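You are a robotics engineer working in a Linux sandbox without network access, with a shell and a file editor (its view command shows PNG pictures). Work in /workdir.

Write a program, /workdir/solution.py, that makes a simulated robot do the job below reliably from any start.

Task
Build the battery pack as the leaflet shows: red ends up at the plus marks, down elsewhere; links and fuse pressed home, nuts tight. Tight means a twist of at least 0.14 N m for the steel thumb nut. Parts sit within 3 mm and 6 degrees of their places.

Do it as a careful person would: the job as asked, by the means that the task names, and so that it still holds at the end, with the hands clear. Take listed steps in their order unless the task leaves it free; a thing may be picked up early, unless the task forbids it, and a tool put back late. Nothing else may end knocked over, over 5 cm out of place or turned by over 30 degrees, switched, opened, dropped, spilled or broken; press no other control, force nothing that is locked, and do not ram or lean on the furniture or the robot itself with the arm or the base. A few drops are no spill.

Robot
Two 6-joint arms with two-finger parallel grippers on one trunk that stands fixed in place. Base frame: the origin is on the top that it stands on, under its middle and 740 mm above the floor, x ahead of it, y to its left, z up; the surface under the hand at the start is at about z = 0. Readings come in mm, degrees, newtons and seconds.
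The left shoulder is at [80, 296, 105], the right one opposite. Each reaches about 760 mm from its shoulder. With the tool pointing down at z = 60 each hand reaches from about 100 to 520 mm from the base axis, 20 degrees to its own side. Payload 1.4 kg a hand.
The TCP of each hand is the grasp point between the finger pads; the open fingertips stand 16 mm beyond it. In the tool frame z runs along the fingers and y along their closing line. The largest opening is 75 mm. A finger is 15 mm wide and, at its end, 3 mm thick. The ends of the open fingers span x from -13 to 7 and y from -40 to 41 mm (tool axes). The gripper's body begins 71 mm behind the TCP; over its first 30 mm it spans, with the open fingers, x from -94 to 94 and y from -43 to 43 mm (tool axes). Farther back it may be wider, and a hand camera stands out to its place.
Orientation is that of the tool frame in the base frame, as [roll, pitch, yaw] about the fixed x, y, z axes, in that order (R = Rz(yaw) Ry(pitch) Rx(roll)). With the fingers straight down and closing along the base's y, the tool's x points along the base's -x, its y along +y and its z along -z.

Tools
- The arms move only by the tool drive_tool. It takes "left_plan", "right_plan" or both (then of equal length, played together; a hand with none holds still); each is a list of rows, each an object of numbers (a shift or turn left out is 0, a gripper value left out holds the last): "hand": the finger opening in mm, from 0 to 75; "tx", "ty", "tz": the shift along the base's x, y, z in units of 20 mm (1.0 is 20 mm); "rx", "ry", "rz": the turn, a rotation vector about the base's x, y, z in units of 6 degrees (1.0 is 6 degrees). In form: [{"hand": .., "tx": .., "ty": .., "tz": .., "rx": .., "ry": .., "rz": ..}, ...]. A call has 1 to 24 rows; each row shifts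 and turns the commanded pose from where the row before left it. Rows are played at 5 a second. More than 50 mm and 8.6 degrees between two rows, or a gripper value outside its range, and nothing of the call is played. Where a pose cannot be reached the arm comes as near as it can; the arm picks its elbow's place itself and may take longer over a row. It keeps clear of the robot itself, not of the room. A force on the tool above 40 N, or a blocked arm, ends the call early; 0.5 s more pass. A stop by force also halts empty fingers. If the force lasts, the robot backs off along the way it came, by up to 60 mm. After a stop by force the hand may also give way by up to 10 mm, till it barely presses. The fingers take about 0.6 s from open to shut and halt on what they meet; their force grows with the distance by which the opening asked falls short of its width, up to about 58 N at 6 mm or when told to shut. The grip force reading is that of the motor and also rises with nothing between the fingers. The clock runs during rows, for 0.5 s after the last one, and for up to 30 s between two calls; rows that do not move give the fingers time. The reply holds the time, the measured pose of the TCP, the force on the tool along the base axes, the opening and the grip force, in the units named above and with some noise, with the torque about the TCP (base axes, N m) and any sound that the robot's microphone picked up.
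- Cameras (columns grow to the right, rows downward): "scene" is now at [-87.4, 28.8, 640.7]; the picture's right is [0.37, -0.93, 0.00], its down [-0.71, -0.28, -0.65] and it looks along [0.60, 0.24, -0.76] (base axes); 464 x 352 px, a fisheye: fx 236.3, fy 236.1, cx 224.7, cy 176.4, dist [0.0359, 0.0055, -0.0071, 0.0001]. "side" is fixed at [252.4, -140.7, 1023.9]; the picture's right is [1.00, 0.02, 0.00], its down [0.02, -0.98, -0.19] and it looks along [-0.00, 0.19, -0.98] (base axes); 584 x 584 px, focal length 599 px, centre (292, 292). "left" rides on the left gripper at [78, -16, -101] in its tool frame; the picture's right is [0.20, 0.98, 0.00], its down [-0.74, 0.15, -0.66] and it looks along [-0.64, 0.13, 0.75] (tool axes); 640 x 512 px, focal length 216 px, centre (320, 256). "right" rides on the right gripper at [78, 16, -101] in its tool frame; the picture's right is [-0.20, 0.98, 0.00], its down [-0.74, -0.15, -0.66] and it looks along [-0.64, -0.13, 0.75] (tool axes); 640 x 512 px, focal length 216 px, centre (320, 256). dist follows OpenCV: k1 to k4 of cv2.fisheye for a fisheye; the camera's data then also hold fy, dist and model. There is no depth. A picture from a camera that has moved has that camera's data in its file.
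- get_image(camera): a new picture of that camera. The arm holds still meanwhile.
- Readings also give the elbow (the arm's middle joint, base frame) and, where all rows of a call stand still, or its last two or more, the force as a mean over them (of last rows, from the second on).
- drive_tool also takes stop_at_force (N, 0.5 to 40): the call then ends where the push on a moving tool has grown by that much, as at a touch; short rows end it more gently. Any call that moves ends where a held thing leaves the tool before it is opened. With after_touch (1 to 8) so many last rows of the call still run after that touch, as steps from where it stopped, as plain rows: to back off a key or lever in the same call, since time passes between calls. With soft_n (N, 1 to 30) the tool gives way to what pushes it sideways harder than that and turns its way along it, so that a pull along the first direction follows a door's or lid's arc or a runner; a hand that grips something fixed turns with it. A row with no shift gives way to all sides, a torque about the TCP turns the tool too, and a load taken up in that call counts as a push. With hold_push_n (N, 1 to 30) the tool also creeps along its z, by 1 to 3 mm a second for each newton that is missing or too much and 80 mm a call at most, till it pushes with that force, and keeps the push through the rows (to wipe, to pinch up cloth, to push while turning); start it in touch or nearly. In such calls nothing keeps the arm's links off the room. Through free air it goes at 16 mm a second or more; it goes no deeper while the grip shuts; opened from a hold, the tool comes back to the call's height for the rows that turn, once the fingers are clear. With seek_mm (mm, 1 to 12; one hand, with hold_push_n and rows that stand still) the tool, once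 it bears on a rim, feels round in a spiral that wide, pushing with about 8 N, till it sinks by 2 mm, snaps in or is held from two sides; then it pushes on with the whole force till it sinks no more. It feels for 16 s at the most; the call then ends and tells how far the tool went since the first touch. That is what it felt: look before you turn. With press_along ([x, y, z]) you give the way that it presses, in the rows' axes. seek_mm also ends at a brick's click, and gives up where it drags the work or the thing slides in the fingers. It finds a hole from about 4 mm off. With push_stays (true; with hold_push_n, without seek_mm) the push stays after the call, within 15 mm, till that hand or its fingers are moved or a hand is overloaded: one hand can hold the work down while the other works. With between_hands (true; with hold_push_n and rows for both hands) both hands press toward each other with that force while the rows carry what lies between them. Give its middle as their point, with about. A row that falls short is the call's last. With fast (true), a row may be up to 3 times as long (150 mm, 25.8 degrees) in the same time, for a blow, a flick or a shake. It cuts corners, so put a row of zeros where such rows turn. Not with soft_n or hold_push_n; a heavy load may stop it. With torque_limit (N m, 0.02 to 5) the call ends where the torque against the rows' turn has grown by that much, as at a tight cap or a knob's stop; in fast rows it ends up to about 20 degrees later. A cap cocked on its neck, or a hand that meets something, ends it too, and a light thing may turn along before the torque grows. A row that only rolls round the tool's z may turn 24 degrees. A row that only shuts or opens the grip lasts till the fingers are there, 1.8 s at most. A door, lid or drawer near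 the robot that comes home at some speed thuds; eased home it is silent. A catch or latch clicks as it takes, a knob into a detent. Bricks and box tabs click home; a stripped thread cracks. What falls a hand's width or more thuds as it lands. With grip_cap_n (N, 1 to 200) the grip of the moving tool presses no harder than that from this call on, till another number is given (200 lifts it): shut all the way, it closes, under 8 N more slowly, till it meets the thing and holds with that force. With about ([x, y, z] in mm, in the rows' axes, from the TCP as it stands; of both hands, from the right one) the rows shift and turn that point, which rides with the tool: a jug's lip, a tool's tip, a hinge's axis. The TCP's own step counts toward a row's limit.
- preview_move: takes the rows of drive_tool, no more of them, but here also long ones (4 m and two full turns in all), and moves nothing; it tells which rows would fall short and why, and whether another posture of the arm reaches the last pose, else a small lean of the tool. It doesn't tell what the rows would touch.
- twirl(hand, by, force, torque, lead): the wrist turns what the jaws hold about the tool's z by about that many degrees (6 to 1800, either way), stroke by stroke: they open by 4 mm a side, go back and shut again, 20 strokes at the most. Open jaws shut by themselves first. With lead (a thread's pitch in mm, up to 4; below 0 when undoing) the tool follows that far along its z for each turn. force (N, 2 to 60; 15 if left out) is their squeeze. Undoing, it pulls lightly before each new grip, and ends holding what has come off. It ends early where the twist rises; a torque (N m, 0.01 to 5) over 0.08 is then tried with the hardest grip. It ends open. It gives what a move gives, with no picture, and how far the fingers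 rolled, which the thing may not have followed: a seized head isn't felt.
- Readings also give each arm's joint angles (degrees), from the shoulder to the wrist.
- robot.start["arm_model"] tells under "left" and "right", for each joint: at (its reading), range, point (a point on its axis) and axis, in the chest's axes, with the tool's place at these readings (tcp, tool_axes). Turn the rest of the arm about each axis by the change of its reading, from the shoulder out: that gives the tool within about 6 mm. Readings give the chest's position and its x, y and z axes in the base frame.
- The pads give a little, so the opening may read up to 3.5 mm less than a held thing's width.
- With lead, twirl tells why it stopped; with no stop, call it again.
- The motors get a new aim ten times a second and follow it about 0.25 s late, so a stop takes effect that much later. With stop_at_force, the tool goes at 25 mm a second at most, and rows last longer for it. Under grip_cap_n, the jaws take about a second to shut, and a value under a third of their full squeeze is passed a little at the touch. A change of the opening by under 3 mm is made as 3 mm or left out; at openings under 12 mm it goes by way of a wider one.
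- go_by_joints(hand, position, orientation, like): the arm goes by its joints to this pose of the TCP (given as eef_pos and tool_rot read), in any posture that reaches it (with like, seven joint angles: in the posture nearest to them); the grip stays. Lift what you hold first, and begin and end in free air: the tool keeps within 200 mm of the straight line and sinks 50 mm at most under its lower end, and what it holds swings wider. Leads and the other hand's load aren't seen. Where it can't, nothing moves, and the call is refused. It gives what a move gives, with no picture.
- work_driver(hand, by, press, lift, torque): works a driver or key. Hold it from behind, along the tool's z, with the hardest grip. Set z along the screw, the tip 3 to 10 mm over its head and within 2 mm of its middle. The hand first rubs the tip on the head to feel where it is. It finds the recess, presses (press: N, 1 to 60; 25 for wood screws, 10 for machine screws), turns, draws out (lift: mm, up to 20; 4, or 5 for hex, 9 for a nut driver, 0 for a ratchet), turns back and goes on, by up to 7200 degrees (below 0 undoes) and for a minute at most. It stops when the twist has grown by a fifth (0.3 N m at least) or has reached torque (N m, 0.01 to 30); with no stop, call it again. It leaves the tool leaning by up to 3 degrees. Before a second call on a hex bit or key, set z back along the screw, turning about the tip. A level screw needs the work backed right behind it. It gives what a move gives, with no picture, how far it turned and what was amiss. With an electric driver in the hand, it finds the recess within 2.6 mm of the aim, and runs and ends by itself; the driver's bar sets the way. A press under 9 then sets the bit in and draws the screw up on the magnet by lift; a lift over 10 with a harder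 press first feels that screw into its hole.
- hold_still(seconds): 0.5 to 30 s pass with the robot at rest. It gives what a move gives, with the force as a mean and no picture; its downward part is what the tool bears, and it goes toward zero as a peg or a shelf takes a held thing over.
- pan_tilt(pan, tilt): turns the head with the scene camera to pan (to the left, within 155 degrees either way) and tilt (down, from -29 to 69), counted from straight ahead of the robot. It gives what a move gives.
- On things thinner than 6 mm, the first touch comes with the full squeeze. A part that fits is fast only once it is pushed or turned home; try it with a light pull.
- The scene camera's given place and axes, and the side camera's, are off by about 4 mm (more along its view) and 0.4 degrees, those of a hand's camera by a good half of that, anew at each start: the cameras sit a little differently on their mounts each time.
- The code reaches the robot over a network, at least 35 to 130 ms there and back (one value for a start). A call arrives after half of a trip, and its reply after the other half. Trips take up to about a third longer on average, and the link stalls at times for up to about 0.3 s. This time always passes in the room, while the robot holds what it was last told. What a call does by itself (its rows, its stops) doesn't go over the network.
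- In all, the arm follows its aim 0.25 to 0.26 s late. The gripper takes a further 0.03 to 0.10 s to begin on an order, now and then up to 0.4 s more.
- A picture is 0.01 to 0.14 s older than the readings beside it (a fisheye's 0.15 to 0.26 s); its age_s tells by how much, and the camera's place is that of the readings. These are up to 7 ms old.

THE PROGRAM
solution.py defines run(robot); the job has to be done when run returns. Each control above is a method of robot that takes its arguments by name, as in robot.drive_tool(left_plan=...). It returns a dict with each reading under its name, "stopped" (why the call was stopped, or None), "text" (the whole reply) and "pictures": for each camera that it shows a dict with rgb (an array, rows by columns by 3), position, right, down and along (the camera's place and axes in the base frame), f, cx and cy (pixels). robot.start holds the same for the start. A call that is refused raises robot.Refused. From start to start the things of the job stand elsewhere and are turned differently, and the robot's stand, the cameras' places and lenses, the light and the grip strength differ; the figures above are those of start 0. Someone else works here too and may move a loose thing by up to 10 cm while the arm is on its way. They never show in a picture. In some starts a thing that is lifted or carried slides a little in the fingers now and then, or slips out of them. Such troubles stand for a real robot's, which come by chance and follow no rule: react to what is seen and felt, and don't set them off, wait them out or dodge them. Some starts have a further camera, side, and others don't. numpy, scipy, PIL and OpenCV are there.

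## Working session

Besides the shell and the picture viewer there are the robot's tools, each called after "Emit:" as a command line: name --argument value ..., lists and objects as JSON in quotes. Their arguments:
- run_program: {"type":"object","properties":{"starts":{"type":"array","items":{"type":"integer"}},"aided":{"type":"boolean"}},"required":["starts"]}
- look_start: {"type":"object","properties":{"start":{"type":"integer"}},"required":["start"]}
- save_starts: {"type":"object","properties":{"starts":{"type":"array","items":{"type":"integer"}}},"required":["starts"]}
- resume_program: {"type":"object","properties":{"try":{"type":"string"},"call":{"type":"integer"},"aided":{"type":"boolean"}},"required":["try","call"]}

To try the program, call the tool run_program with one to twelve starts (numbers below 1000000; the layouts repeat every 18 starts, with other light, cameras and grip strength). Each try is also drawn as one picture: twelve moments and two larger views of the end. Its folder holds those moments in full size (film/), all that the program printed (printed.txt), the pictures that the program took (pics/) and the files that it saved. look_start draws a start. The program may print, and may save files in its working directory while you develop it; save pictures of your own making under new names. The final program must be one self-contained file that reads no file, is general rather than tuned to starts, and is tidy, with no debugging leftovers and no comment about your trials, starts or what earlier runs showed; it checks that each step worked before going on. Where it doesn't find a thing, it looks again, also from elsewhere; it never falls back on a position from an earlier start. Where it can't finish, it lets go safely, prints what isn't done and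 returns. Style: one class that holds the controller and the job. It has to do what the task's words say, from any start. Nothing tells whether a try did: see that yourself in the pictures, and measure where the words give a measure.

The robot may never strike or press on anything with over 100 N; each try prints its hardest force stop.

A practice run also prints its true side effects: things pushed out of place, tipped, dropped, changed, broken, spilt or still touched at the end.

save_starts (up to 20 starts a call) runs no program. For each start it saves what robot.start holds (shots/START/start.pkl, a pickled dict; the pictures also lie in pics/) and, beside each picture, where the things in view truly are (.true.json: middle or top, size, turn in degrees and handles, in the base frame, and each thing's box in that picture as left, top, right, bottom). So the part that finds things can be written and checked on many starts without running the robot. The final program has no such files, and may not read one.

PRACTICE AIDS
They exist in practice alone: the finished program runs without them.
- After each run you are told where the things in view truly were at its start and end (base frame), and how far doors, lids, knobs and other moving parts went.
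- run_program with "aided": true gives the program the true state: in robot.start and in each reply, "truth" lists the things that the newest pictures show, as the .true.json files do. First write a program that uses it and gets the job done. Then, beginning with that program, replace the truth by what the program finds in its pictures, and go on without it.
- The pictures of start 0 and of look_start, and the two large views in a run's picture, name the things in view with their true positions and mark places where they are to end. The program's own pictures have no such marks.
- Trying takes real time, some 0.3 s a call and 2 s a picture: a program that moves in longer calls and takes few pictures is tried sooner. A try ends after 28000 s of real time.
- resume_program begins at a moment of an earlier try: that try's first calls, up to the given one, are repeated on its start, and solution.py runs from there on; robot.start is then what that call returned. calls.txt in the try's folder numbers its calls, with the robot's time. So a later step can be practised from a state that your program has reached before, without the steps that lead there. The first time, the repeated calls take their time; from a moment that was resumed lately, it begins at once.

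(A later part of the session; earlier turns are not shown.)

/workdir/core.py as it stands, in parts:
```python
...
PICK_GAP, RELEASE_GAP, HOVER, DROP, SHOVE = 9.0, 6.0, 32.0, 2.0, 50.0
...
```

Emit:
run_program --starts '[144,145,147,149,150,153,155,158,159,161]' --aided true

```text
start 144: the program ran to its end; ended at 3868 s after 2147 calls; force stops 4, the hardest at 46 N; side effects: none; picture: runs/039_start144/film.png
truly, at the start (base frame, mm): light blue lithium cell middle [248.0, 354.0, 9.0], turned 0.0 degrees; light blue lithium cell middle [297.0, 353.0, 9.0], turned 0.0 degrees; light blue lithium cell middle [205.0, 243.0, 33.0], turned 61.0 degrees; light blue lithium cell middle [243.0, 194.0, 43.0], turned -179.0 degrees; light blue lithium cell middle [452.0, 193.0, 43.0], turned 124.0 degrees; light blue lithium cell middle [402.0, 182.0, 43.0], turned 166.0 degrees; light blue lithium cell middle [469.0, 86.0, 33.0], turned 169.0 degrees; light blue lithium cell middle [404.0, 223.0, 43.0], turned -90.0 degrees; white cell holder middle [253.0, 40.0, 22.0], turned -90.0 degrees; black spacer middle [472.0, -139.0, 7.0], turned 28.0 degrees; black spacer middle [454.0, -166.0, 17.0], turned -126.0 degrees; protection board middle [426.0, -39.0, 23.0], turned 93.0 degrees; orange link middle [320.0, -187.0, 17.0], turned 177.0 degrees; orange link middle [365.0, -279.0, 7.0], turned 170.0 degrees; orange link middle [78.0, -96.0, 7.0], turned -86.0 degrees; orange link middle [126.0, -213.0, 7.0], turned 177.0 degrees
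truly, at the end (base frame, mm): light blue lithium cell middle [327.0, -2.0, 50.0], turned -11.0 degrees; light blue lithium cell middle [363.0, 82.0, 50.0], turned 56.0 degrees; light blue lithium cell middle [304.0, 37.0, 36.0], turned -9.0 degrees; light blue lithium cell middle [352.0, 68.0, 36.0], turned -124.0 degrees; light blue lithium cell middle [363.0, -2.0, 50.0], turned 112.0 degrees; light blue lithium cell middle [326.0, 54.0, 50.0], turned 29.0 degrees; light blue lithium cell middle [363.0, 26.0, 50.0], turned -57.0 degrees; light blue lithium cell middle [327.0, 26.0, 50.0], turned -120.0 degrees; white cell holder middle [241.0, 105.0, 22.0], turned 84.0 degrees; black spacer middle [472.0, -139.0, 7.0], turned 28.0 degrees; black spacer middle [454.0, -166.0, 17.0], turned -126.0 degrees; protection board middle [426.0, -40.0, 23.0], turned 93.0 degrees; orange link middle [291.0, 181.0, 17.0], turned 119.0 degrees; orange link middle [136.0, -46.0, 9.0], turned 150.0 degrees; orange link middle [78.0, -96.0, 7.0], turned -86.0 degrees; orange link middle [126.0, -213.0, 7.0], turned 177.0 degrees
calls 2147 pics 715 sim 3868 cpu 458 wait 3996

start 145: the program ran to its end; ended at 1797 s after 1233 calls; force stops 0; side effects: none; picture: runs/039_start145/film.png
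truly, at the start (base frame, mm): light blue lithium cell middle [274.0, 126.0, 43.0], turned 48.0 degrees; light blue lithium cell middle [416.0, 225.0, 33.0], turned 57.0 degrees; light blue lithium cell middle [244.0, 277.0, 33.0], turned 98.0 degrees; light blue lithium cell middle [235.0, 143.0, 43.0], turned -4.0 degrees; light blue lithium cell middle [308.0, 217.0, 43.0], turned -90.0 degrees; light blue lithium cell middle [421.0, 112.0, 33.0], turned -39.0 degrees; light blue lithium cell middle [382.0, 131.0, 43.0], turned 67.0 degrees; light blue lithium cell middle [364.0, 95.0, 43.0], turned -178.0 degrees; white cell holder middle [203.0, -10.0, 22.0], turned -90.0 degrees; black spacer middle [364.0, -185.0, 17.0], turned -90.0 degrees; black spacer middle [327.0, -210.0, 17.0], turned -135.0 degrees; protection board middle [375.0, -10.0, 25.0], turned -90.0 degrees; orange link middle [155.0, -148.0, 13.0], turned -180.0 degrees; orange link middle [338.0, -300.0, 12.0], turned -110.0 degrees; orange link middle [276.0, -323.0, 7.0], turned -56.0 degrees; orange link middle [145.0, -258.0, 12.0], turned -177.0 degrees
truly, at the end (base frame, mm): light blue lithium cell middle [313.0, 4.0, 50.0], turned 49.0 degrees; light blue lithium cell middle [313.0, -24.0, 50.0], turned -12.0 degrees; light blue lithium cell middle [314.0, 32.0, 50.0], turned -83.0 degrees; light blue lithium cell middle [277.0, -52.0, 50.0], turned 50.0 degrees; light blue lithium cell middle [277.0, 32.0, 50.0], turned -150.0 degrees; light blue lithium cell middle [278.0, 4.0, 50.0], turned 115.0 degrees; light blue lithium cell middle [277.0, -24.0, 50.0], turned 36.0 degrees; light blue lithium cell middle [314.0, -52.0, 50.0], turned 167.0 degrees; white cell holder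 middle [295.0, -10.0, 78.0], turned -90.0 degrees; black spacer middle [295.0, 62.0, 89.0], turned -44.0 degrees; black spacer middle [296.0, -82.0, 89.0], turned -105.0 degrees; protection board middle [296.0, -10.0, 103.0], turned -90.0 degrees; orange link middle [295.0, -24.0, 84.0], turned 90.0 degrees; orange link middle [295.0, 4.0, 84.0], turned -89.0 degrees; orange link middle [295.0, 32.0, 84.0], turned -90.0 degrees; orange link middle [295.0, -52.0, 84.0], turned 90.0 degrees
calls 1233 pics 432 sim 1797 cpu 279 wait 2557

start 147: the program ran to its end; ended at 2216 s after 1487 calls; force stops 0; side effects: none; picture: runs/039_start147/film.png
truly, at the start (base frame, mm): light blue lithium cell middle [224.0, 8.0, 43.0], turned -4.0 degrees; light blue lithium cell middle [312.0, 23.0, 43.0], turned 38.0 degrees; light blue lithium cell middle [222.0, 91.0, 43.0], turned -134.0 degrees; light blue lithium cell middle [241.0, -27.0, 43.0], turned 45.0 degrees; light blue lithium cell middle [358.0, 67.0, 43.0], turned -90.0 degrees; light blue lithium cell middle [333.0, -46.0, 43.0], turned 89.0 degrees; light blue lithium cell middle [367.0, -40.0, 43.0], turned 41.0 degrees; light blue lithium cell middle [443.0, 2.0, 43.0], turned -172.0 degrees; white cell holder middle [253.0, -160.0, 22.0], turned -90.0 degrees; black spacer middle [468.0, -295.0, 7.0], turned -77.0 degrees; black spacer middle [387.0, -373.0, 17.0], turned 79.0 degrees; protection board middle [460.0, -117.0, 16.0], turned -89.0 degrees; orange link middle [287.0, -299.0, 17.0], turned -51.0 degrees; orange link middle [338.0, -440.0, 7.0], turned -93.0 degrees; orange link middle [149.0, -334.0, 7.0], turned 148.0 degrees; orange link middle [217.0, -532.0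, 7.0], turned -130.0 degrees
truly, at the end (base frame, mm): light blue lithium cell middle [327.0, -118.0, 50.0], turned -18.0 degrees; light blue lithium cell middle [363.0, -118.0, 50.0], turned -11.0 degrees; light blue lithium cell middle [327.0, -202.0, 50.0], turned 166.0 degrees; light blue lithium cell middle [327.0, -174.0, 50.0], turned 31.0 degrees; light blue lithium cell middle [363.0, -174.0, 50.0], turned -82.0 degrees; light blue lithium cell middle [363.0, -202.0, 50.0], turned 102.0 degrees; light blue lithium cell middle [363.0, -146.0, 50.0], turned 25.0 degrees; light blue lithium cell middle [327.0, -146.0, 50.0], turned -82.0 degrees; white cell holder middle [345.0, -160.0, 78.0], turned -90.0 degrees; black spacer middle [345.0, -87.0, 89.0], turned -48.0 degrees; black spacer middle [346.0, -232.0, 89.0], turned 108.0 degrees; protection board middle [421.0, -137.0, 17.0], turned -98.0 degrees; orange link middle [345.0, -202.0, 84.0], turned 90.0 degrees; orange link middle [344.0, -118.0, 84.0], turned -90.0 degrees; orange link middle [345.0, -174.0, 84.0], turned 90.0 degrees; orange link middle [345.0, -146.0, 84.0], turned -90.0 degrees
calls 1487 pics 497 sim 2216 cpu 350 wait 2580

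start 149: the program ran to its end; ended at 2136 s after 1508 calls; force stops 0; side effects: none; picture: runs/039_start149/film.png
truly, at the start (base frame, mm): light blue lithium cell middle [238.0, 202.0, 43.0], turned 165.0 degrees; light blue lithium cell middle [185.0, 241.0, 43.0], turned -123.0 degrees; light blue lithium cell middle [151.0, 290.0, 33.0], turned 13.0 degrees; light blue lithium cell middle [374.0, 376.0, 33.0], turned -177.0 degrees; light blue lithium cell middle [283.0, 201.0, 43.0], turned -141.0 degrees; light blue lithium cell middle [429.0, 291.0, 33.0], turned -80.0 degrees; light blue lithium cell middle [359.0, 203.0, 43.0], turned -174.0 degrees; light blue lithium cell middle [416.0, 211.0, 33.0], turned 120.0 degrees; white cell holder middle [203.0, 90.0, 22.0], turned -90.0 degrees; black spacer middle [380.0, -38.0, 17.0], turned 179.0 degrees; black spacer middle [380.0, -121.0, 17.0], turned 62.0 degrees; protection board middle [375.0, 90.0, 25.0], turned -90.0 degrees; orange link middle [352.0, -252.0, 7.0], turned -10.0 degrees; orange link middle [68.0, -86.0, 7.0], turned -114.0 degrees; orange link middle [185.0, -73.0, 17.0], turned -69.0 degrees; orange link middle [246.0, -200.0, 9.0], turned -105.0 degrees
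truly, at the end (base frame, mm): light blue lithium cell middle [312.0, 104.0, 50.0], turned 150.0 degrees; light blue lithium cell middle [277.0, 48.0, 50.0], turned -118.0 degrees; light blue lithium cell middle [276.0, 104.0, 50.0], turned -176.0 degrees; light blue lithium cell middle [312.0, 132.0, 50.0], turned -100.0 degrees; light blue lithium cell middle [276.0, 132.0, 50.0], turned 174.0 degrees; light blue lithium cell middle [313.0, 76.0, 50.0], turned -34.0 degrees; light blue lithium cell middle [277.0, 76.0, 50.0], turned 157.0 degrees; light blue lithium cell middle [313.0, 48.0, 50.0], turned 79.0 degrees; white cell holder middle [295.0, 90.0, 78.0], turned -90.0 degrees; black spacer middle [296.0, 18.0, 89.0], turned 173.0 degrees; black spacer middle [294.0, 162.0, 89.0], turned 12.0 degrees; protection board middle [294.0, 89.0, 103.0], turned -90.0 degrees; orange link middle [294.0, 104.0, 84.0], turned 90.0 degrees; orange link middle [294.0, 76.0, 84.0], turned 90.0 degrees; orange link middle [295.0, 48.0, 84.0], turned 90.0 degrees; orange link middle [295.0, 132.0, 84.0], turned 90.0 degrees
calls 1508 pics 503 sim 2136 cpu 286 wait 2787

start 150: the program ran to its end; ended at 1609 s after 1215 calls; force stops 0; side effects: none; picture: runs/039_start150/film.png
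truly, at the start (base frame, mm): light blue lithium cell middle [262.0, 54.0, 43.0], turned 93.0 degrees; light blue lithium cell middle [232.0, 184.0, 43.0], turned 123.0 degrees; light blue lithium cell middle [346.0, 251.0, 9.0], turned 180.0 degrees; light blue lithium cell middle [173.0, 114.0, 9.0], turned 90.0 degrees; light blue lithium cell middle [445.0, 104.0, 43.0], turned -55.0 degrees; light blue lithium cell middle [454.0, 158.0, 43.0], turned 21.0 degrees; light blue lithium cell middle [357.0, 167.0, 43.0], turned -177.0 degrees; light blue lithium cell middle [494.0, 53.0, 9.0], turned 92.0 degrees; white cell holder middle [253.0, -60.0, 22.0], turned -90.0 degrees; black spacer middle [378.0, -263.0, 17.0], turned 114.0 degrees; black spacer middle [345.0, -257.0, 17.0], turned 88.0 degrees; protection board middle [465.0, -138.0, 14.0], turned -94.0 degrees; orange link middle [354.0, -323.0, 17.0], turned -86.0 degrees; orange link middle [225.0, -197.0, 17.0], turned 172.0 degrees; orange link middle [283.0, -182.0, 17.0], turned -94.0 degrees; orange link middle [169.0, -331.0, 7.0], turned 13.0 degrees
truly, at the end (base frame, mm): light blue lithium cell middle [327.0, -73.0, 50.0], turned 79.0 degrees; light blue lithium cell middle [363.0, -102.0, 50.0], turned 93.0 degrees; light blue lithium cell middle [327.0, -102.0, 50.0], turned -169.0 degrees; light blue lithium cell middle [363.0, -18.0, 50.0], turned 117.0 degrees; light blue lithium cell middle [363.0, -46.0, 50.0], turned -70.0 degrees; light blue lithium cell middle [363.0, -74.0, 50.0], turned -168.0 degrees; light blue lithium cell middle [327.0, -18.0, 50.0], turned -177.0 degrees; light blue lithium cell middle [327.0, -46.0, 50.0], turned 101.0 degrees; white cell holder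 middle [345.0, -60.0, 78.0], turned -90.0 degrees; black spacer middle [345.0, 13.0, 89.0], turned 160.0 degrees; black spacer middle [345.0, -132.0, 89.0], turned 104.0 degrees; protection board middle [434.0, -69.0, 18.0], turned -88.0 degrees; orange link middle [345.0, -18.0, 84.0], turned -90.0 degrees; orange link middle [345.0, -46.0, 84.0], turned -90.0 degrees; orange link middle [345.0, -74.0, 84.0], turned 90.0 degrees; orange link middle [345.0, -102.0, 84.0], turned 90.0 degrees
calls 1215 pics 405 sim 1609 cpu 205 wait 2038

start 153: the program ran to its end; ended at 3668 s after 2208 calls; force stops 0; side effects: none; picture: runs/039_start153/film.png
truly, at the start (base frame, mm): light blue lithium cell middle [324.0, 184.0, 43.0], turned -159.0 degrees; light blue lithium cell middle [228.0, 269.0, 43.0], turned 147.0 degrees; light blue lithium cell middle [404.0, 326.0, 33.0], turned -72.0 degrees; light blue lithium cell middle [224.0, 183.0, 43.0], turned 110.0 degrees; light blue lithium cell middle [477.0, 154.0, 33.0], turned 45.0 degrees; light blue lithium cell middle [365.0, 185.0, 43.0], turned -102.0 degrees; light blue lithium cell middle [450.0, 206.0, 43.0], turned -14.0 degrees; light blue lithium cell middle [472.0, -14.0, 33.0], turned 136.0 degrees; white cell holder middle [253.0, 40.0, 22.0], turned -90.0 degrees; black spacer middle [452.0, -186.0, 17.0], turned -57.0 degrees; black spacer middle [435.0, -135.0, 17.0], turned 33.0 degrees; protection board middle [425.0, 40.0, 25.0], turned -90.0 degrees; orange link middle [109.0, -61.0, 7.0], turned -40.0 degrees; orange link middle [121.0, -148.0, 7.0], turned 116.0 degrees; orange link middle [307.0, -75.0, 17.0], turned 102.0 degrees; orange link middle [247.0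, -244.0, 13.0], turned -90.0 degrees
truly, at the end (base frame, mm): light blue lithium cell middle [327.0, 82.0, 50.0], turned 157.0 degrees; light blue lithium cell middle [327.0, -2.0, 50.0], turned -12.0 degrees; light blue lithium cell middle [363.0, 26.0, 50.0], turned 117.0 degrees; light blue lithium cell middle [327.0, 54.0, 50.0], turned 108.0 degrees; light blue lithium cell middle [363.0, -2.0, 50.0], turned 31.0 degrees; light blue lithium cell middle [327.0, 26.0, 50.0], turned -132.0 degrees; light blue lithium cell middle [363.0, 54.0, 50.0], turned -13.0 degrees; light blue lithium cell middle [363.0, 82.0, 50.0], turned -19.0 degrees; white cell holder middle [345.0, 40.0, 78.0], turned -90.0 degrees; black spacer middle [345.0, -33.0, 89.0], turned -26.0 degrees; black spacer middle [345.0, 111.0, 89.0], turned -143.0 degrees; protection board middle [345.0, 39.0, 103.0], turned -90.0 degrees; orange link middle [345.0, 54.0, 84.0], turned -90.0 degrees; orange link middle [345.0, 82.0, 84.0], turned -90.0 degrees; orange link middle [345.0, -2.0, 84.0], turned 90.0 degrees; orange link middle [345.0, 26.0, 84.0], turned 90.0 degrees
calls 2208 pics 766 sim 3668 cpu 586 wait 4006

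start 155: the program ran to its end; ended at 3028 s after 1697 calls; force stops 0; side effects: none; picture: runs/039_start155/film.png
truly, at the start (base frame, mm): light blue lithium cell middle [426.0, 407.0, 43.0], turned -132.0 degrees; light blue lithium cell middle [467.0, 409.0, 33.0], turned -59.0 degrees; light blue lithium cell middle [223.0, 398.0, 43.0], turned -31.0 degrees; light blue lithium cell middle [301.0, 405.0, 43.0], turned 89.0 degrees; light blue lithium cell middle [423.0, 267.0, 43.0], turned -152.0 degrees; light blue lithium cell middle [471.0, 231.0, 33.0], turned 62.0 degrees; light blue lithium cell middle [470.0, 323.0, 33.0], turned -23.0 degrees; light blue lithium cell middle [363.0, 259.0, 43.0], turned 42.0 degrees; white cell holder middle [253.0, 140.0, 22.0], turned -90.0 degrees; black spacer middle [392.0, -65.0, 17.0], turned 76.0 degrees; black spacer middle [427.0, 15.0, 17.0], turned -178.0 degrees; protection board middle [425.0, 140.0, 25.0], turned -90.0 degrees; orange link middle [96.0, 33.0, 7.0], turned 84.0 degrees; orange link middle [216.0, -25.0, 17.0], turned -175.0 degrees; orange link middle [324.0, -178.0, 7.0], turned 1.0 degrees; orange link middle [93.0, -130.0, 7.0], turned 81.0 degrees
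truly, at the end (base frame, mm): light blue lithium cell middle [364.0, 126.0, 50.0], turned -91.0 degrees; light blue lithium cell middle [363.0, 182.0, 50.0], turned -90.0 degrees; light blue lithium cell middle [328.0, 97.0, 50.0], turned -164.0 degrees; light blue lithium cell middle [328.0, 125.0, 50.0], turned 28.0 degrees; light blue lithium cell middle [327.0, 181.0, 50.0], turned 178.0 degrees; light blue lithium cell middle [327.0, 153.0, 50.0], turned -13.0 degrees; light blue lithium cell middle [364.0, 98.0, 50.0], turned -48.0 degrees; light blue lithium cell middle [363.0, 154.0, 50.0], turned 28.0 degrees; white cell holder middle [346.0, 139.0, 78.0], turned -89.0 degrees; black spacer middle [353.0, 59.0, 89.0], turned 78.0 degrees; black spacer middle [344.0, 211.0, 89.0], turned 167.0 degrees; protection board middle [425.0, 140.0, 25.0], turned -90.0 degrees; orange link middle [346.0, 125.0, 84.0], turned 91.0 degrees; orange link middle [345.0, 153.0, 84.0], turned -89.0 degrees; orange link middle [346.0, 97.0, 84.0], turned -89.0 degrees; orange link middle [344.0, 181.0, 84.0], turned -89.0 degrees
calls 1697 pics 614 sim 3028 cpu 475 wait 3196

start 158: the program ran to its end; ended at 1956 s after 1343 calls; force stops 0; side effects: none; picture: runs/039_start158/film.png
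truly, at the start (base frame, mm): light blue lithium cell middle [220.0, 320.0, 43.0], turned 168.0 degrees; light blue lithium cell middle [349.0, 455.0, 9.0], turned -180.0 degrees; light blue lithium cell middle [443.0, 383.0, 43.0], turned -177.0 degrees; light blue lithium cell middle [219.0, 454.0, 9.0], turned 180.0 degrees; light blue lithium cell middle [370.0, 266.0, 43.0], turned 68.0 degrees; light blue lithium cell middle [478.0, 94.0, 33.0], turned 79.0 degrees; light blue lithium cell middle [470.0, 230.0, 33.0], turned 28.0 degrees; light blue lithium cell middle [487.0, 278.0, 15.0], turned 97.0 degrees; white cell holder middle [253.0, 140.0, 22.0], turned -90.0 degrees; black spacer middle [340.0, -23.0, 17.0], turned 127.0 degrees; black spacer middle [333.0, 284.0, 17.0], turned 0.0 degrees; protection board middle [425.0, 140.0, 25.0], turned -90.0 degrees; orange link middle [158.0, 40.0, 7.0], turned -144.0 degrees; orange link middle [393.0, -116.0, 17.0], turned 84.0 degrees; orange link middle [206.0, -62.0, 14.0], turned -180.0 degrees; orange link middle [92.0, -95.0, 7.0], turned 179.0 degrees
truly, at the end (base frame, mm): light blue lithium cell middle [363.0, 154.0, 50.0], turned 92.0 degrees; light blue lithium cell middle [363.0, 126.0, 50.0], turned 78.0 degrees; light blue lithium cell middle [327.0, 98.0, 50.0], turned 146.0 degrees; light blue lithium cell middle [327.0, 126.0, 50.0], turned 38.0 degrees; light blue lithium cell middle [327.0, 154.0, 50.0], turned -78.0 degrees; light blue lithium cell middle [327.0, 182.0, 50.0], turned 1.0 degrees; light blue lithium cell middle [363.0, 182.0, 50.0], turned -157.0 degrees; white cell holder middle [345.0, 140.0, 78.0], turned -90.0 degrees; black spacer middle [345.0, 67.0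, 89.0], turned -14.0 degrees; black spacer middle [345.0, 212.0, 89.0], turned -47.0 degrees; protection board middle [345.0, 139.0, 103.0], turned -90.0 degrees; orange link middle [345.0, 98.0, 84.0], turned -90.0 degrees; orange link middle [345.0, 182.0, 84.0], turned -90.0 degrees; orange link middle [346.0, 126.0, 84.0], turned -90.0 degrees; orange link middle [345.0, 154.0, 84.0], turned -90.0 degrees; steel thumb nut middle [345.0, 212.0, 109.0], turned 151.0 degrees
calls 1343 pics 469 sim 1956 cpu 286 wait 2538

start 159: the program ran to its end; ended at 2052 s after 1387 calls; force stops 0; side effects: none; picture: runs/039_start159/film.png
truly, at the start (base frame, mm): light blue lithium cell middle [170.0, 212.0, 9.0], turned -90.0 degrees; light blue lithium cell middle [296.0, 297.0, 43.0], turned -80.0 degrees; light blue lithium cell middle [443.0, 283.0, 43.0], turned -126.0 degrees; light blue lithium cell middle [366.0, 324.0, 33.0], turned 139.0 degrees; light blue lithium cell middle [358.0, 267.0, 43.0], turned -90.0 degrees; light blue lithium cell middle [473.0, 2.0, 33.0], turned -73.0 degrees; light blue lithium cell middle [444.0, 237.0, 43.0], turned 81.0 degrees; light blue lithium cell middle [441.0, 193.0, 43.0], turned -140.0 degrees; white cell holder middle [253.0, 40.0, 22.0], turned -90.0 degrees; black spacer middle [431.0, -122.0, 17.0], turned 49.0 degrees; black spacer middle [403.0, 174.0, 17.0], turned -131.0 degrees; protection board middle [425.0, 40.0, 25.0], turned -90.0 degrees; orange link middle [164.0, -170.0, 7.0], turned -120.0 degrees; orange link middle [329.0, -271.0, 7.0], turned -5.0 degrees; orange link middle [280.0, -140.0, 17.0], turned -173.0 degrees; orange link middle [211.0, -249.0, 12.0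], turned -116.0 degrees
truly, at the end (base frame, mm): light blue lithium cell middle [363.0, 81.0, 50.0], turned -80.0 degrees; light blue lithium cell middle [327.0, 25.0, 50.0], turned -124.0 degrees; light blue lithium cell middle [363.0, 26.0, 50.0], turned -128.0 degrees; light blue lithium cell middle [327.0, -2.0, 50.0], turned 28.0 degrees; light blue lithium cell middle [327.0, 82.0, 50.0], turned -154.0 degrees; light blue lithium cell middle [327.0, 53.0, 50.0], turned 30.0 degrees; light blue lithium cell middle [363.0, 54.0, 50.0], turned 66.0 degrees; light blue lithium cell middle [363.0, -2.0, 50.0], turned -155.0 degrees; white cell holder middle [345.0, 40.0, 78.0], turned -90.0 degrees; black spacer middle [344.0, -32.0, 89.0], turned 180.0 degrees; black spacer middle [345.0, 112.0, 89.0], turned -132.0 degrees; protection board middle [345.0, 40.0, 103.0], turned -90.0 degrees; orange link middle [345.0, -2.0, 84.0], turned -90.0 degrees; orange link middle [345.0, 82.0, 84.0], turned -90.0 degrees; orange link middle [345.0, 54.0, 84.0], turned -90.0 degrees; orange link middle [345.0, 26.0, 84.0], turned -90.0 degrees
calls 1387 pics 481 sim 2052 cpu 326 wait 2794

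start 161: the program ran to its end; ended at 1874 s after 1398 calls; force stops 0; side effects: none; picture: runs/039_start161/film.png
truly, at the start (base frame, mm): light blue lithium cell middle [233.0, 285.0, 43.0], turned -26.0 degrees; light blue lithium cell middle [239.0, 191.0, 43.0], turned 106.0 degrees; light blue lithium cell middle [384.0, 329.0, 33.0], turned 5.0 degrees; light blue lithium cell middle [456.0, 324.0, 33.0], turned -168.0 degrees; light blue lithium cell middle [404.0, 267.0, 43.0], turned -71.0 degrees; light blue lithium cell middle [354.0, 182.0, 43.0], turned 79.0 degrees; light blue lithium cell middle [395.0, 166.0, 43.0], turned -4.0 degrees; light blue lithium cell middle [477.0, 67.0, 33.0], turned 114.0 degrees; white cell holder middle [253.0, 40.0, 22.0], turned -90.0 degrees; black spacer middle [444.0, 104.0, 17.0], turned 180.0 degrees; black spacer middle [411.0, 115.0, 17.0], turned -133.0 degrees; protection board middle [437.0, -73.0, 22.0], turned 100.0 degrees; orange link middle [399.0, -244.0, 9.0], turned -89.0 degrees; orange link middle [141.0, -61.0, 7.0], turned 37.0 degrees; orange link middle [202.0, -159.0, 7.0], turned 178.0 degrees; orange link middle [137.0, -205.0, 7.0], turned -175.0 degrees
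truly, at the end (base frame, mm): light blue lithium cell middle [327.0, -2.0, 50.0], turned 164.0 degrees; light blue lithium cell middle [362.0, -3.0, 50.0], turned 60.0 degrees; light blue lithium cell middle [327.0, 54.0, 50.0], turned -34.0 degrees; light blue lithium cell middle [362.0, 53.0, 50.0], turned -130.0 degrees; light blue lithium cell middle [327.0, 82.0, 50.0], turned 64.0 degrees; light blue lithium cell middle [327.0, 26.0, 50.0], turned -34.0 degrees; light blue lithium cell middle [362.0, 25.0, 50.0], turned -3.0 degrees; white cell holder middle [344.0, 40.0, 78.0], turned -90.0 degrees; black spacer middle [345.0, -33.0, 89.0], turned -121.0 degrees; black spacer middle [345.0, 111.0, 89.0], turned -133.0 degrees; protection board middle [345.0, 39.0, 103.0], turned -90.0 degrees; orange link middle [345.0, 54.0, 84.0], turned 90.0 degrees; orange link middle [345.0, 82.0, 84.0], turned -90.0 degrees; orange link middle [344.0, 26.0, 84.0], turned -90.0 degrees; orange link middle [344.0, -2.0, 84.0], turned 90.0 degrees; steel thumb nut middle [345.0, 111.0, 109.0], turned 15.0 degrees
calls 1398 pics 438 sim 1874 cpu 232 wait 2685
```

```bash
cd /workdir && ls runs | tail -12 && for s in 144 145 147 149 150 153 155 158 159 161; do echo "== $s"; grep -c "FORCED DROP" runs/039_start$s/out.txt; grep -c "heard: snap" runs/039_start$s/out.txt; grep "STAGE FAILED" runs/039_start$s/out.txt | cut -c1-200; tail -n 2 runs/039_start$s/out.txt | cut -c1-200; done
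```

```text
037_start130
038_start130
039_start144
039_start145
039_start147
039_start149
039_start150
039_start153
039_start155
039_start158
039_start159
039_start161
== 144
4
1
STAGE FAILED cells, red end up
STAGE FAILED links
   drive 2144 {} 21.8 1.0s went [0.3 -0.4 -0.8] F [-0.5 0.8 0.9] w22.0 g0
Not done: links; spacers; board; nuts; fuse.
== 145
4
5
   standing 1 right fuse e0.78/71 o0.56 [0.3 -0.0 0.2] 0.2deg 
The battery pack is built.
== 147
8
4
STAGE FAILED board
STAGE FAILED board
Not done: board; nuts; fuse.
== 149
9
5
   standing 1 right fuse e0.88/64 o0.58 [-0.1 -0.0 0.0] 0.2deg 
The battery pack is built.
== 150
2
4
STAGE FAILED board
STAGE FAILED board
Not done: board; nuts; fuse.
== 153
10
5
STAGE FAILED nuts
   standing 1 right fuse e0.78/69 o0.64 [0.1 -0.3 0.3] 0.1deg 
The battery pack is built.
== 155
4
4
STAGE FAILED spacers
STAGE FAILED spacers
Not done: spacers; board; nuts; fuse.
== 158
6
5
   standing 1 right fuse e0.83/66 o0.53 [-0.1 -0.0 -0.1] 0.2deg 
The battery pack is built.
== 159
8
5
   standing 1 right fuse e0.87/69 o0.53 [0.1 0.0 0.2] 0.1deg 
The battery pack is built.
== 161
4
5
   standing 1 right fuse e0.84/71 o0.48 [0.2 -0.0 0.1] 0.1deg 
The battery pack is built.
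```

```bash
cd /workdir && wc src/*.py && cat tails/stress.py && cat stress.json
```

```text
   276   1634  11666 src/a_geom.py
   127   1128   7681 src/b2_things.py
   149   1010   7560 src/b_model.py
   436   3118  24399 src/c2_find.py
   346   2446  18596 src/c_vision.py
   173   1372   9800 src/d_grips.py
   291   1686  14401 src/e1_motion.py
   173   1188  10692 src/e2_look.py
   268   2029  18315 src/e3_plan.py
   432   2707  23267 src/e4_handle.py
   151    825   7191 src/e5_job.py
  2822  19143 153568 total


import sys; sys.path.insert(0,'/workdir')
from devjob import *
from util import origin
def tweak(b):
    n=int(os.getcwd().split('start')[-1]); rng=np.random.default_rng(n); B=PackBuilder; org=np.array(origin(n%18))
    J=json.load(open('/workdir/stress.json')); P=J.get(str(n),J['*']); st=dict(left=None,trav=0,drops={},empty=0,truth={})
    for s,k in zip(b.stages,P.get('stages',[9]*8)): s.goals=s.goals[:k]
    def wrap(name):
        def deco(fn):
            o=getattr(B,name); f=lambda self,*a,**k: fn(o,self,*a,**k); f.__name__=name; setattr(B,name,f)
        return deco
    @wrap('pick')
    def _(o,self,move):
        k=move.part.kind; st['left']=None; o(self,move)
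        if rng.random()<P[k] and st['drops'].get(k,0)<2: st['left']=int(rng.integers(2,13))
    @wrap('travel')
    def _(o,self,*a,**k):
        st['trav']+=1
        try: return o(self,*a,**k)
        finally: st['trav']-=1
    @wrap('drive')
    def _(o,self,hand,rows,**k):
        part=self.arms[hand].part
        if part and st['trav'] and st['left'] is not None:
            if st['left']<len(rows):
                rows=rows[:st['left']+2]; rows[st['left']]['hand']=float(min(75,self.arms[hand].width+7)); st['left']=None
                st['drops'][part.kind]=st['drops'].get(part.kind,0)+1
                o(self,hand,rows); o(self,hand,[{'hand':0.0}]); print('   FORCED DROP',part.kind,self.tool(hand)[:3,3].round(),'w',self.arms[hand].width); st['truth']={}
                return 'the held thing left the tool'
            st['left']-=len(rows)
        return o(self,hand,rows,**k)
    @wrap('look')
    def _(o,self,hand):
        v=o(self,hand)
        for t in self.robot.last.get('truth') or []:
            if 'centre' in t: st['truth'][t['name'],tuple(np.array(t['centre'])-org)]=t.get('tilt')
        return v
    NAMES=dict(cell='lithium',holder='cell holder',link='link',spacer='spacer',board='board',nut='nut',fuse='fuse')
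    @wrap('detect')
    def _(o,self,views,kinds,*a,**k):
        known=[apply(p.frame,middle_of(p.form)) for p in self.parts if p.kind in kinds]; m=len(self.parts); o(self,views,kinds,*a,**k)
        print('   TRUE',[([int(x) for x in c],t) for (name,c),t in st['truth'].items() if NAMES[kinds[0]] in name and all(np.linalg.norm(c-q)>5 for q in known)][-3:],
              'EST',[([int(round(x)) for x in apply(p.frame,middle_of(p.form))],int(np.degrees(np.arccos(np.clip(p.frame[2,2],-1,1))))) for p in self.parts[m:]])
        st['empty']=st['empty']+1 if len(self.parts)==m else 0
    class GiveUp(Exception): pass
    @wrap('advance')
    def _(o,self,kind,goals):
        if st['empty']>=4 or self.robot.n-st['since']>250+220*len(st['stage'].goals): raise GiveUp()
        return o(self,kind,goals)
    @wrap('complete')
    def _(o,self,stage):
        st.update(since=self.robot.n,stage=stage,empty=0)
        try: ok=o(self,stage)
        except GiveUp: ok=False
        if not ok:
            print('STAGE FAILED',stage.name)
            if stage.kind in('holder','spacer','board') or any(p.hand for p in self.parts): return False
            stage.goals=[g for g in stage.goals if g.part]
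            if stage is self.stages[0]: NEEDED['cell']=sum(p.kind=='cell' for p in self.parts)
        return True
    B.tighten=lambda self,hand,frame: True
@logged
def run(robot): job(globals(),robot,tweak)
{"*":{"cell":0.2,"holder":0.6,"link":0.35,"spacer":0.6,"board":0.6,"nut":0.45,"fuse":0.6}}
```

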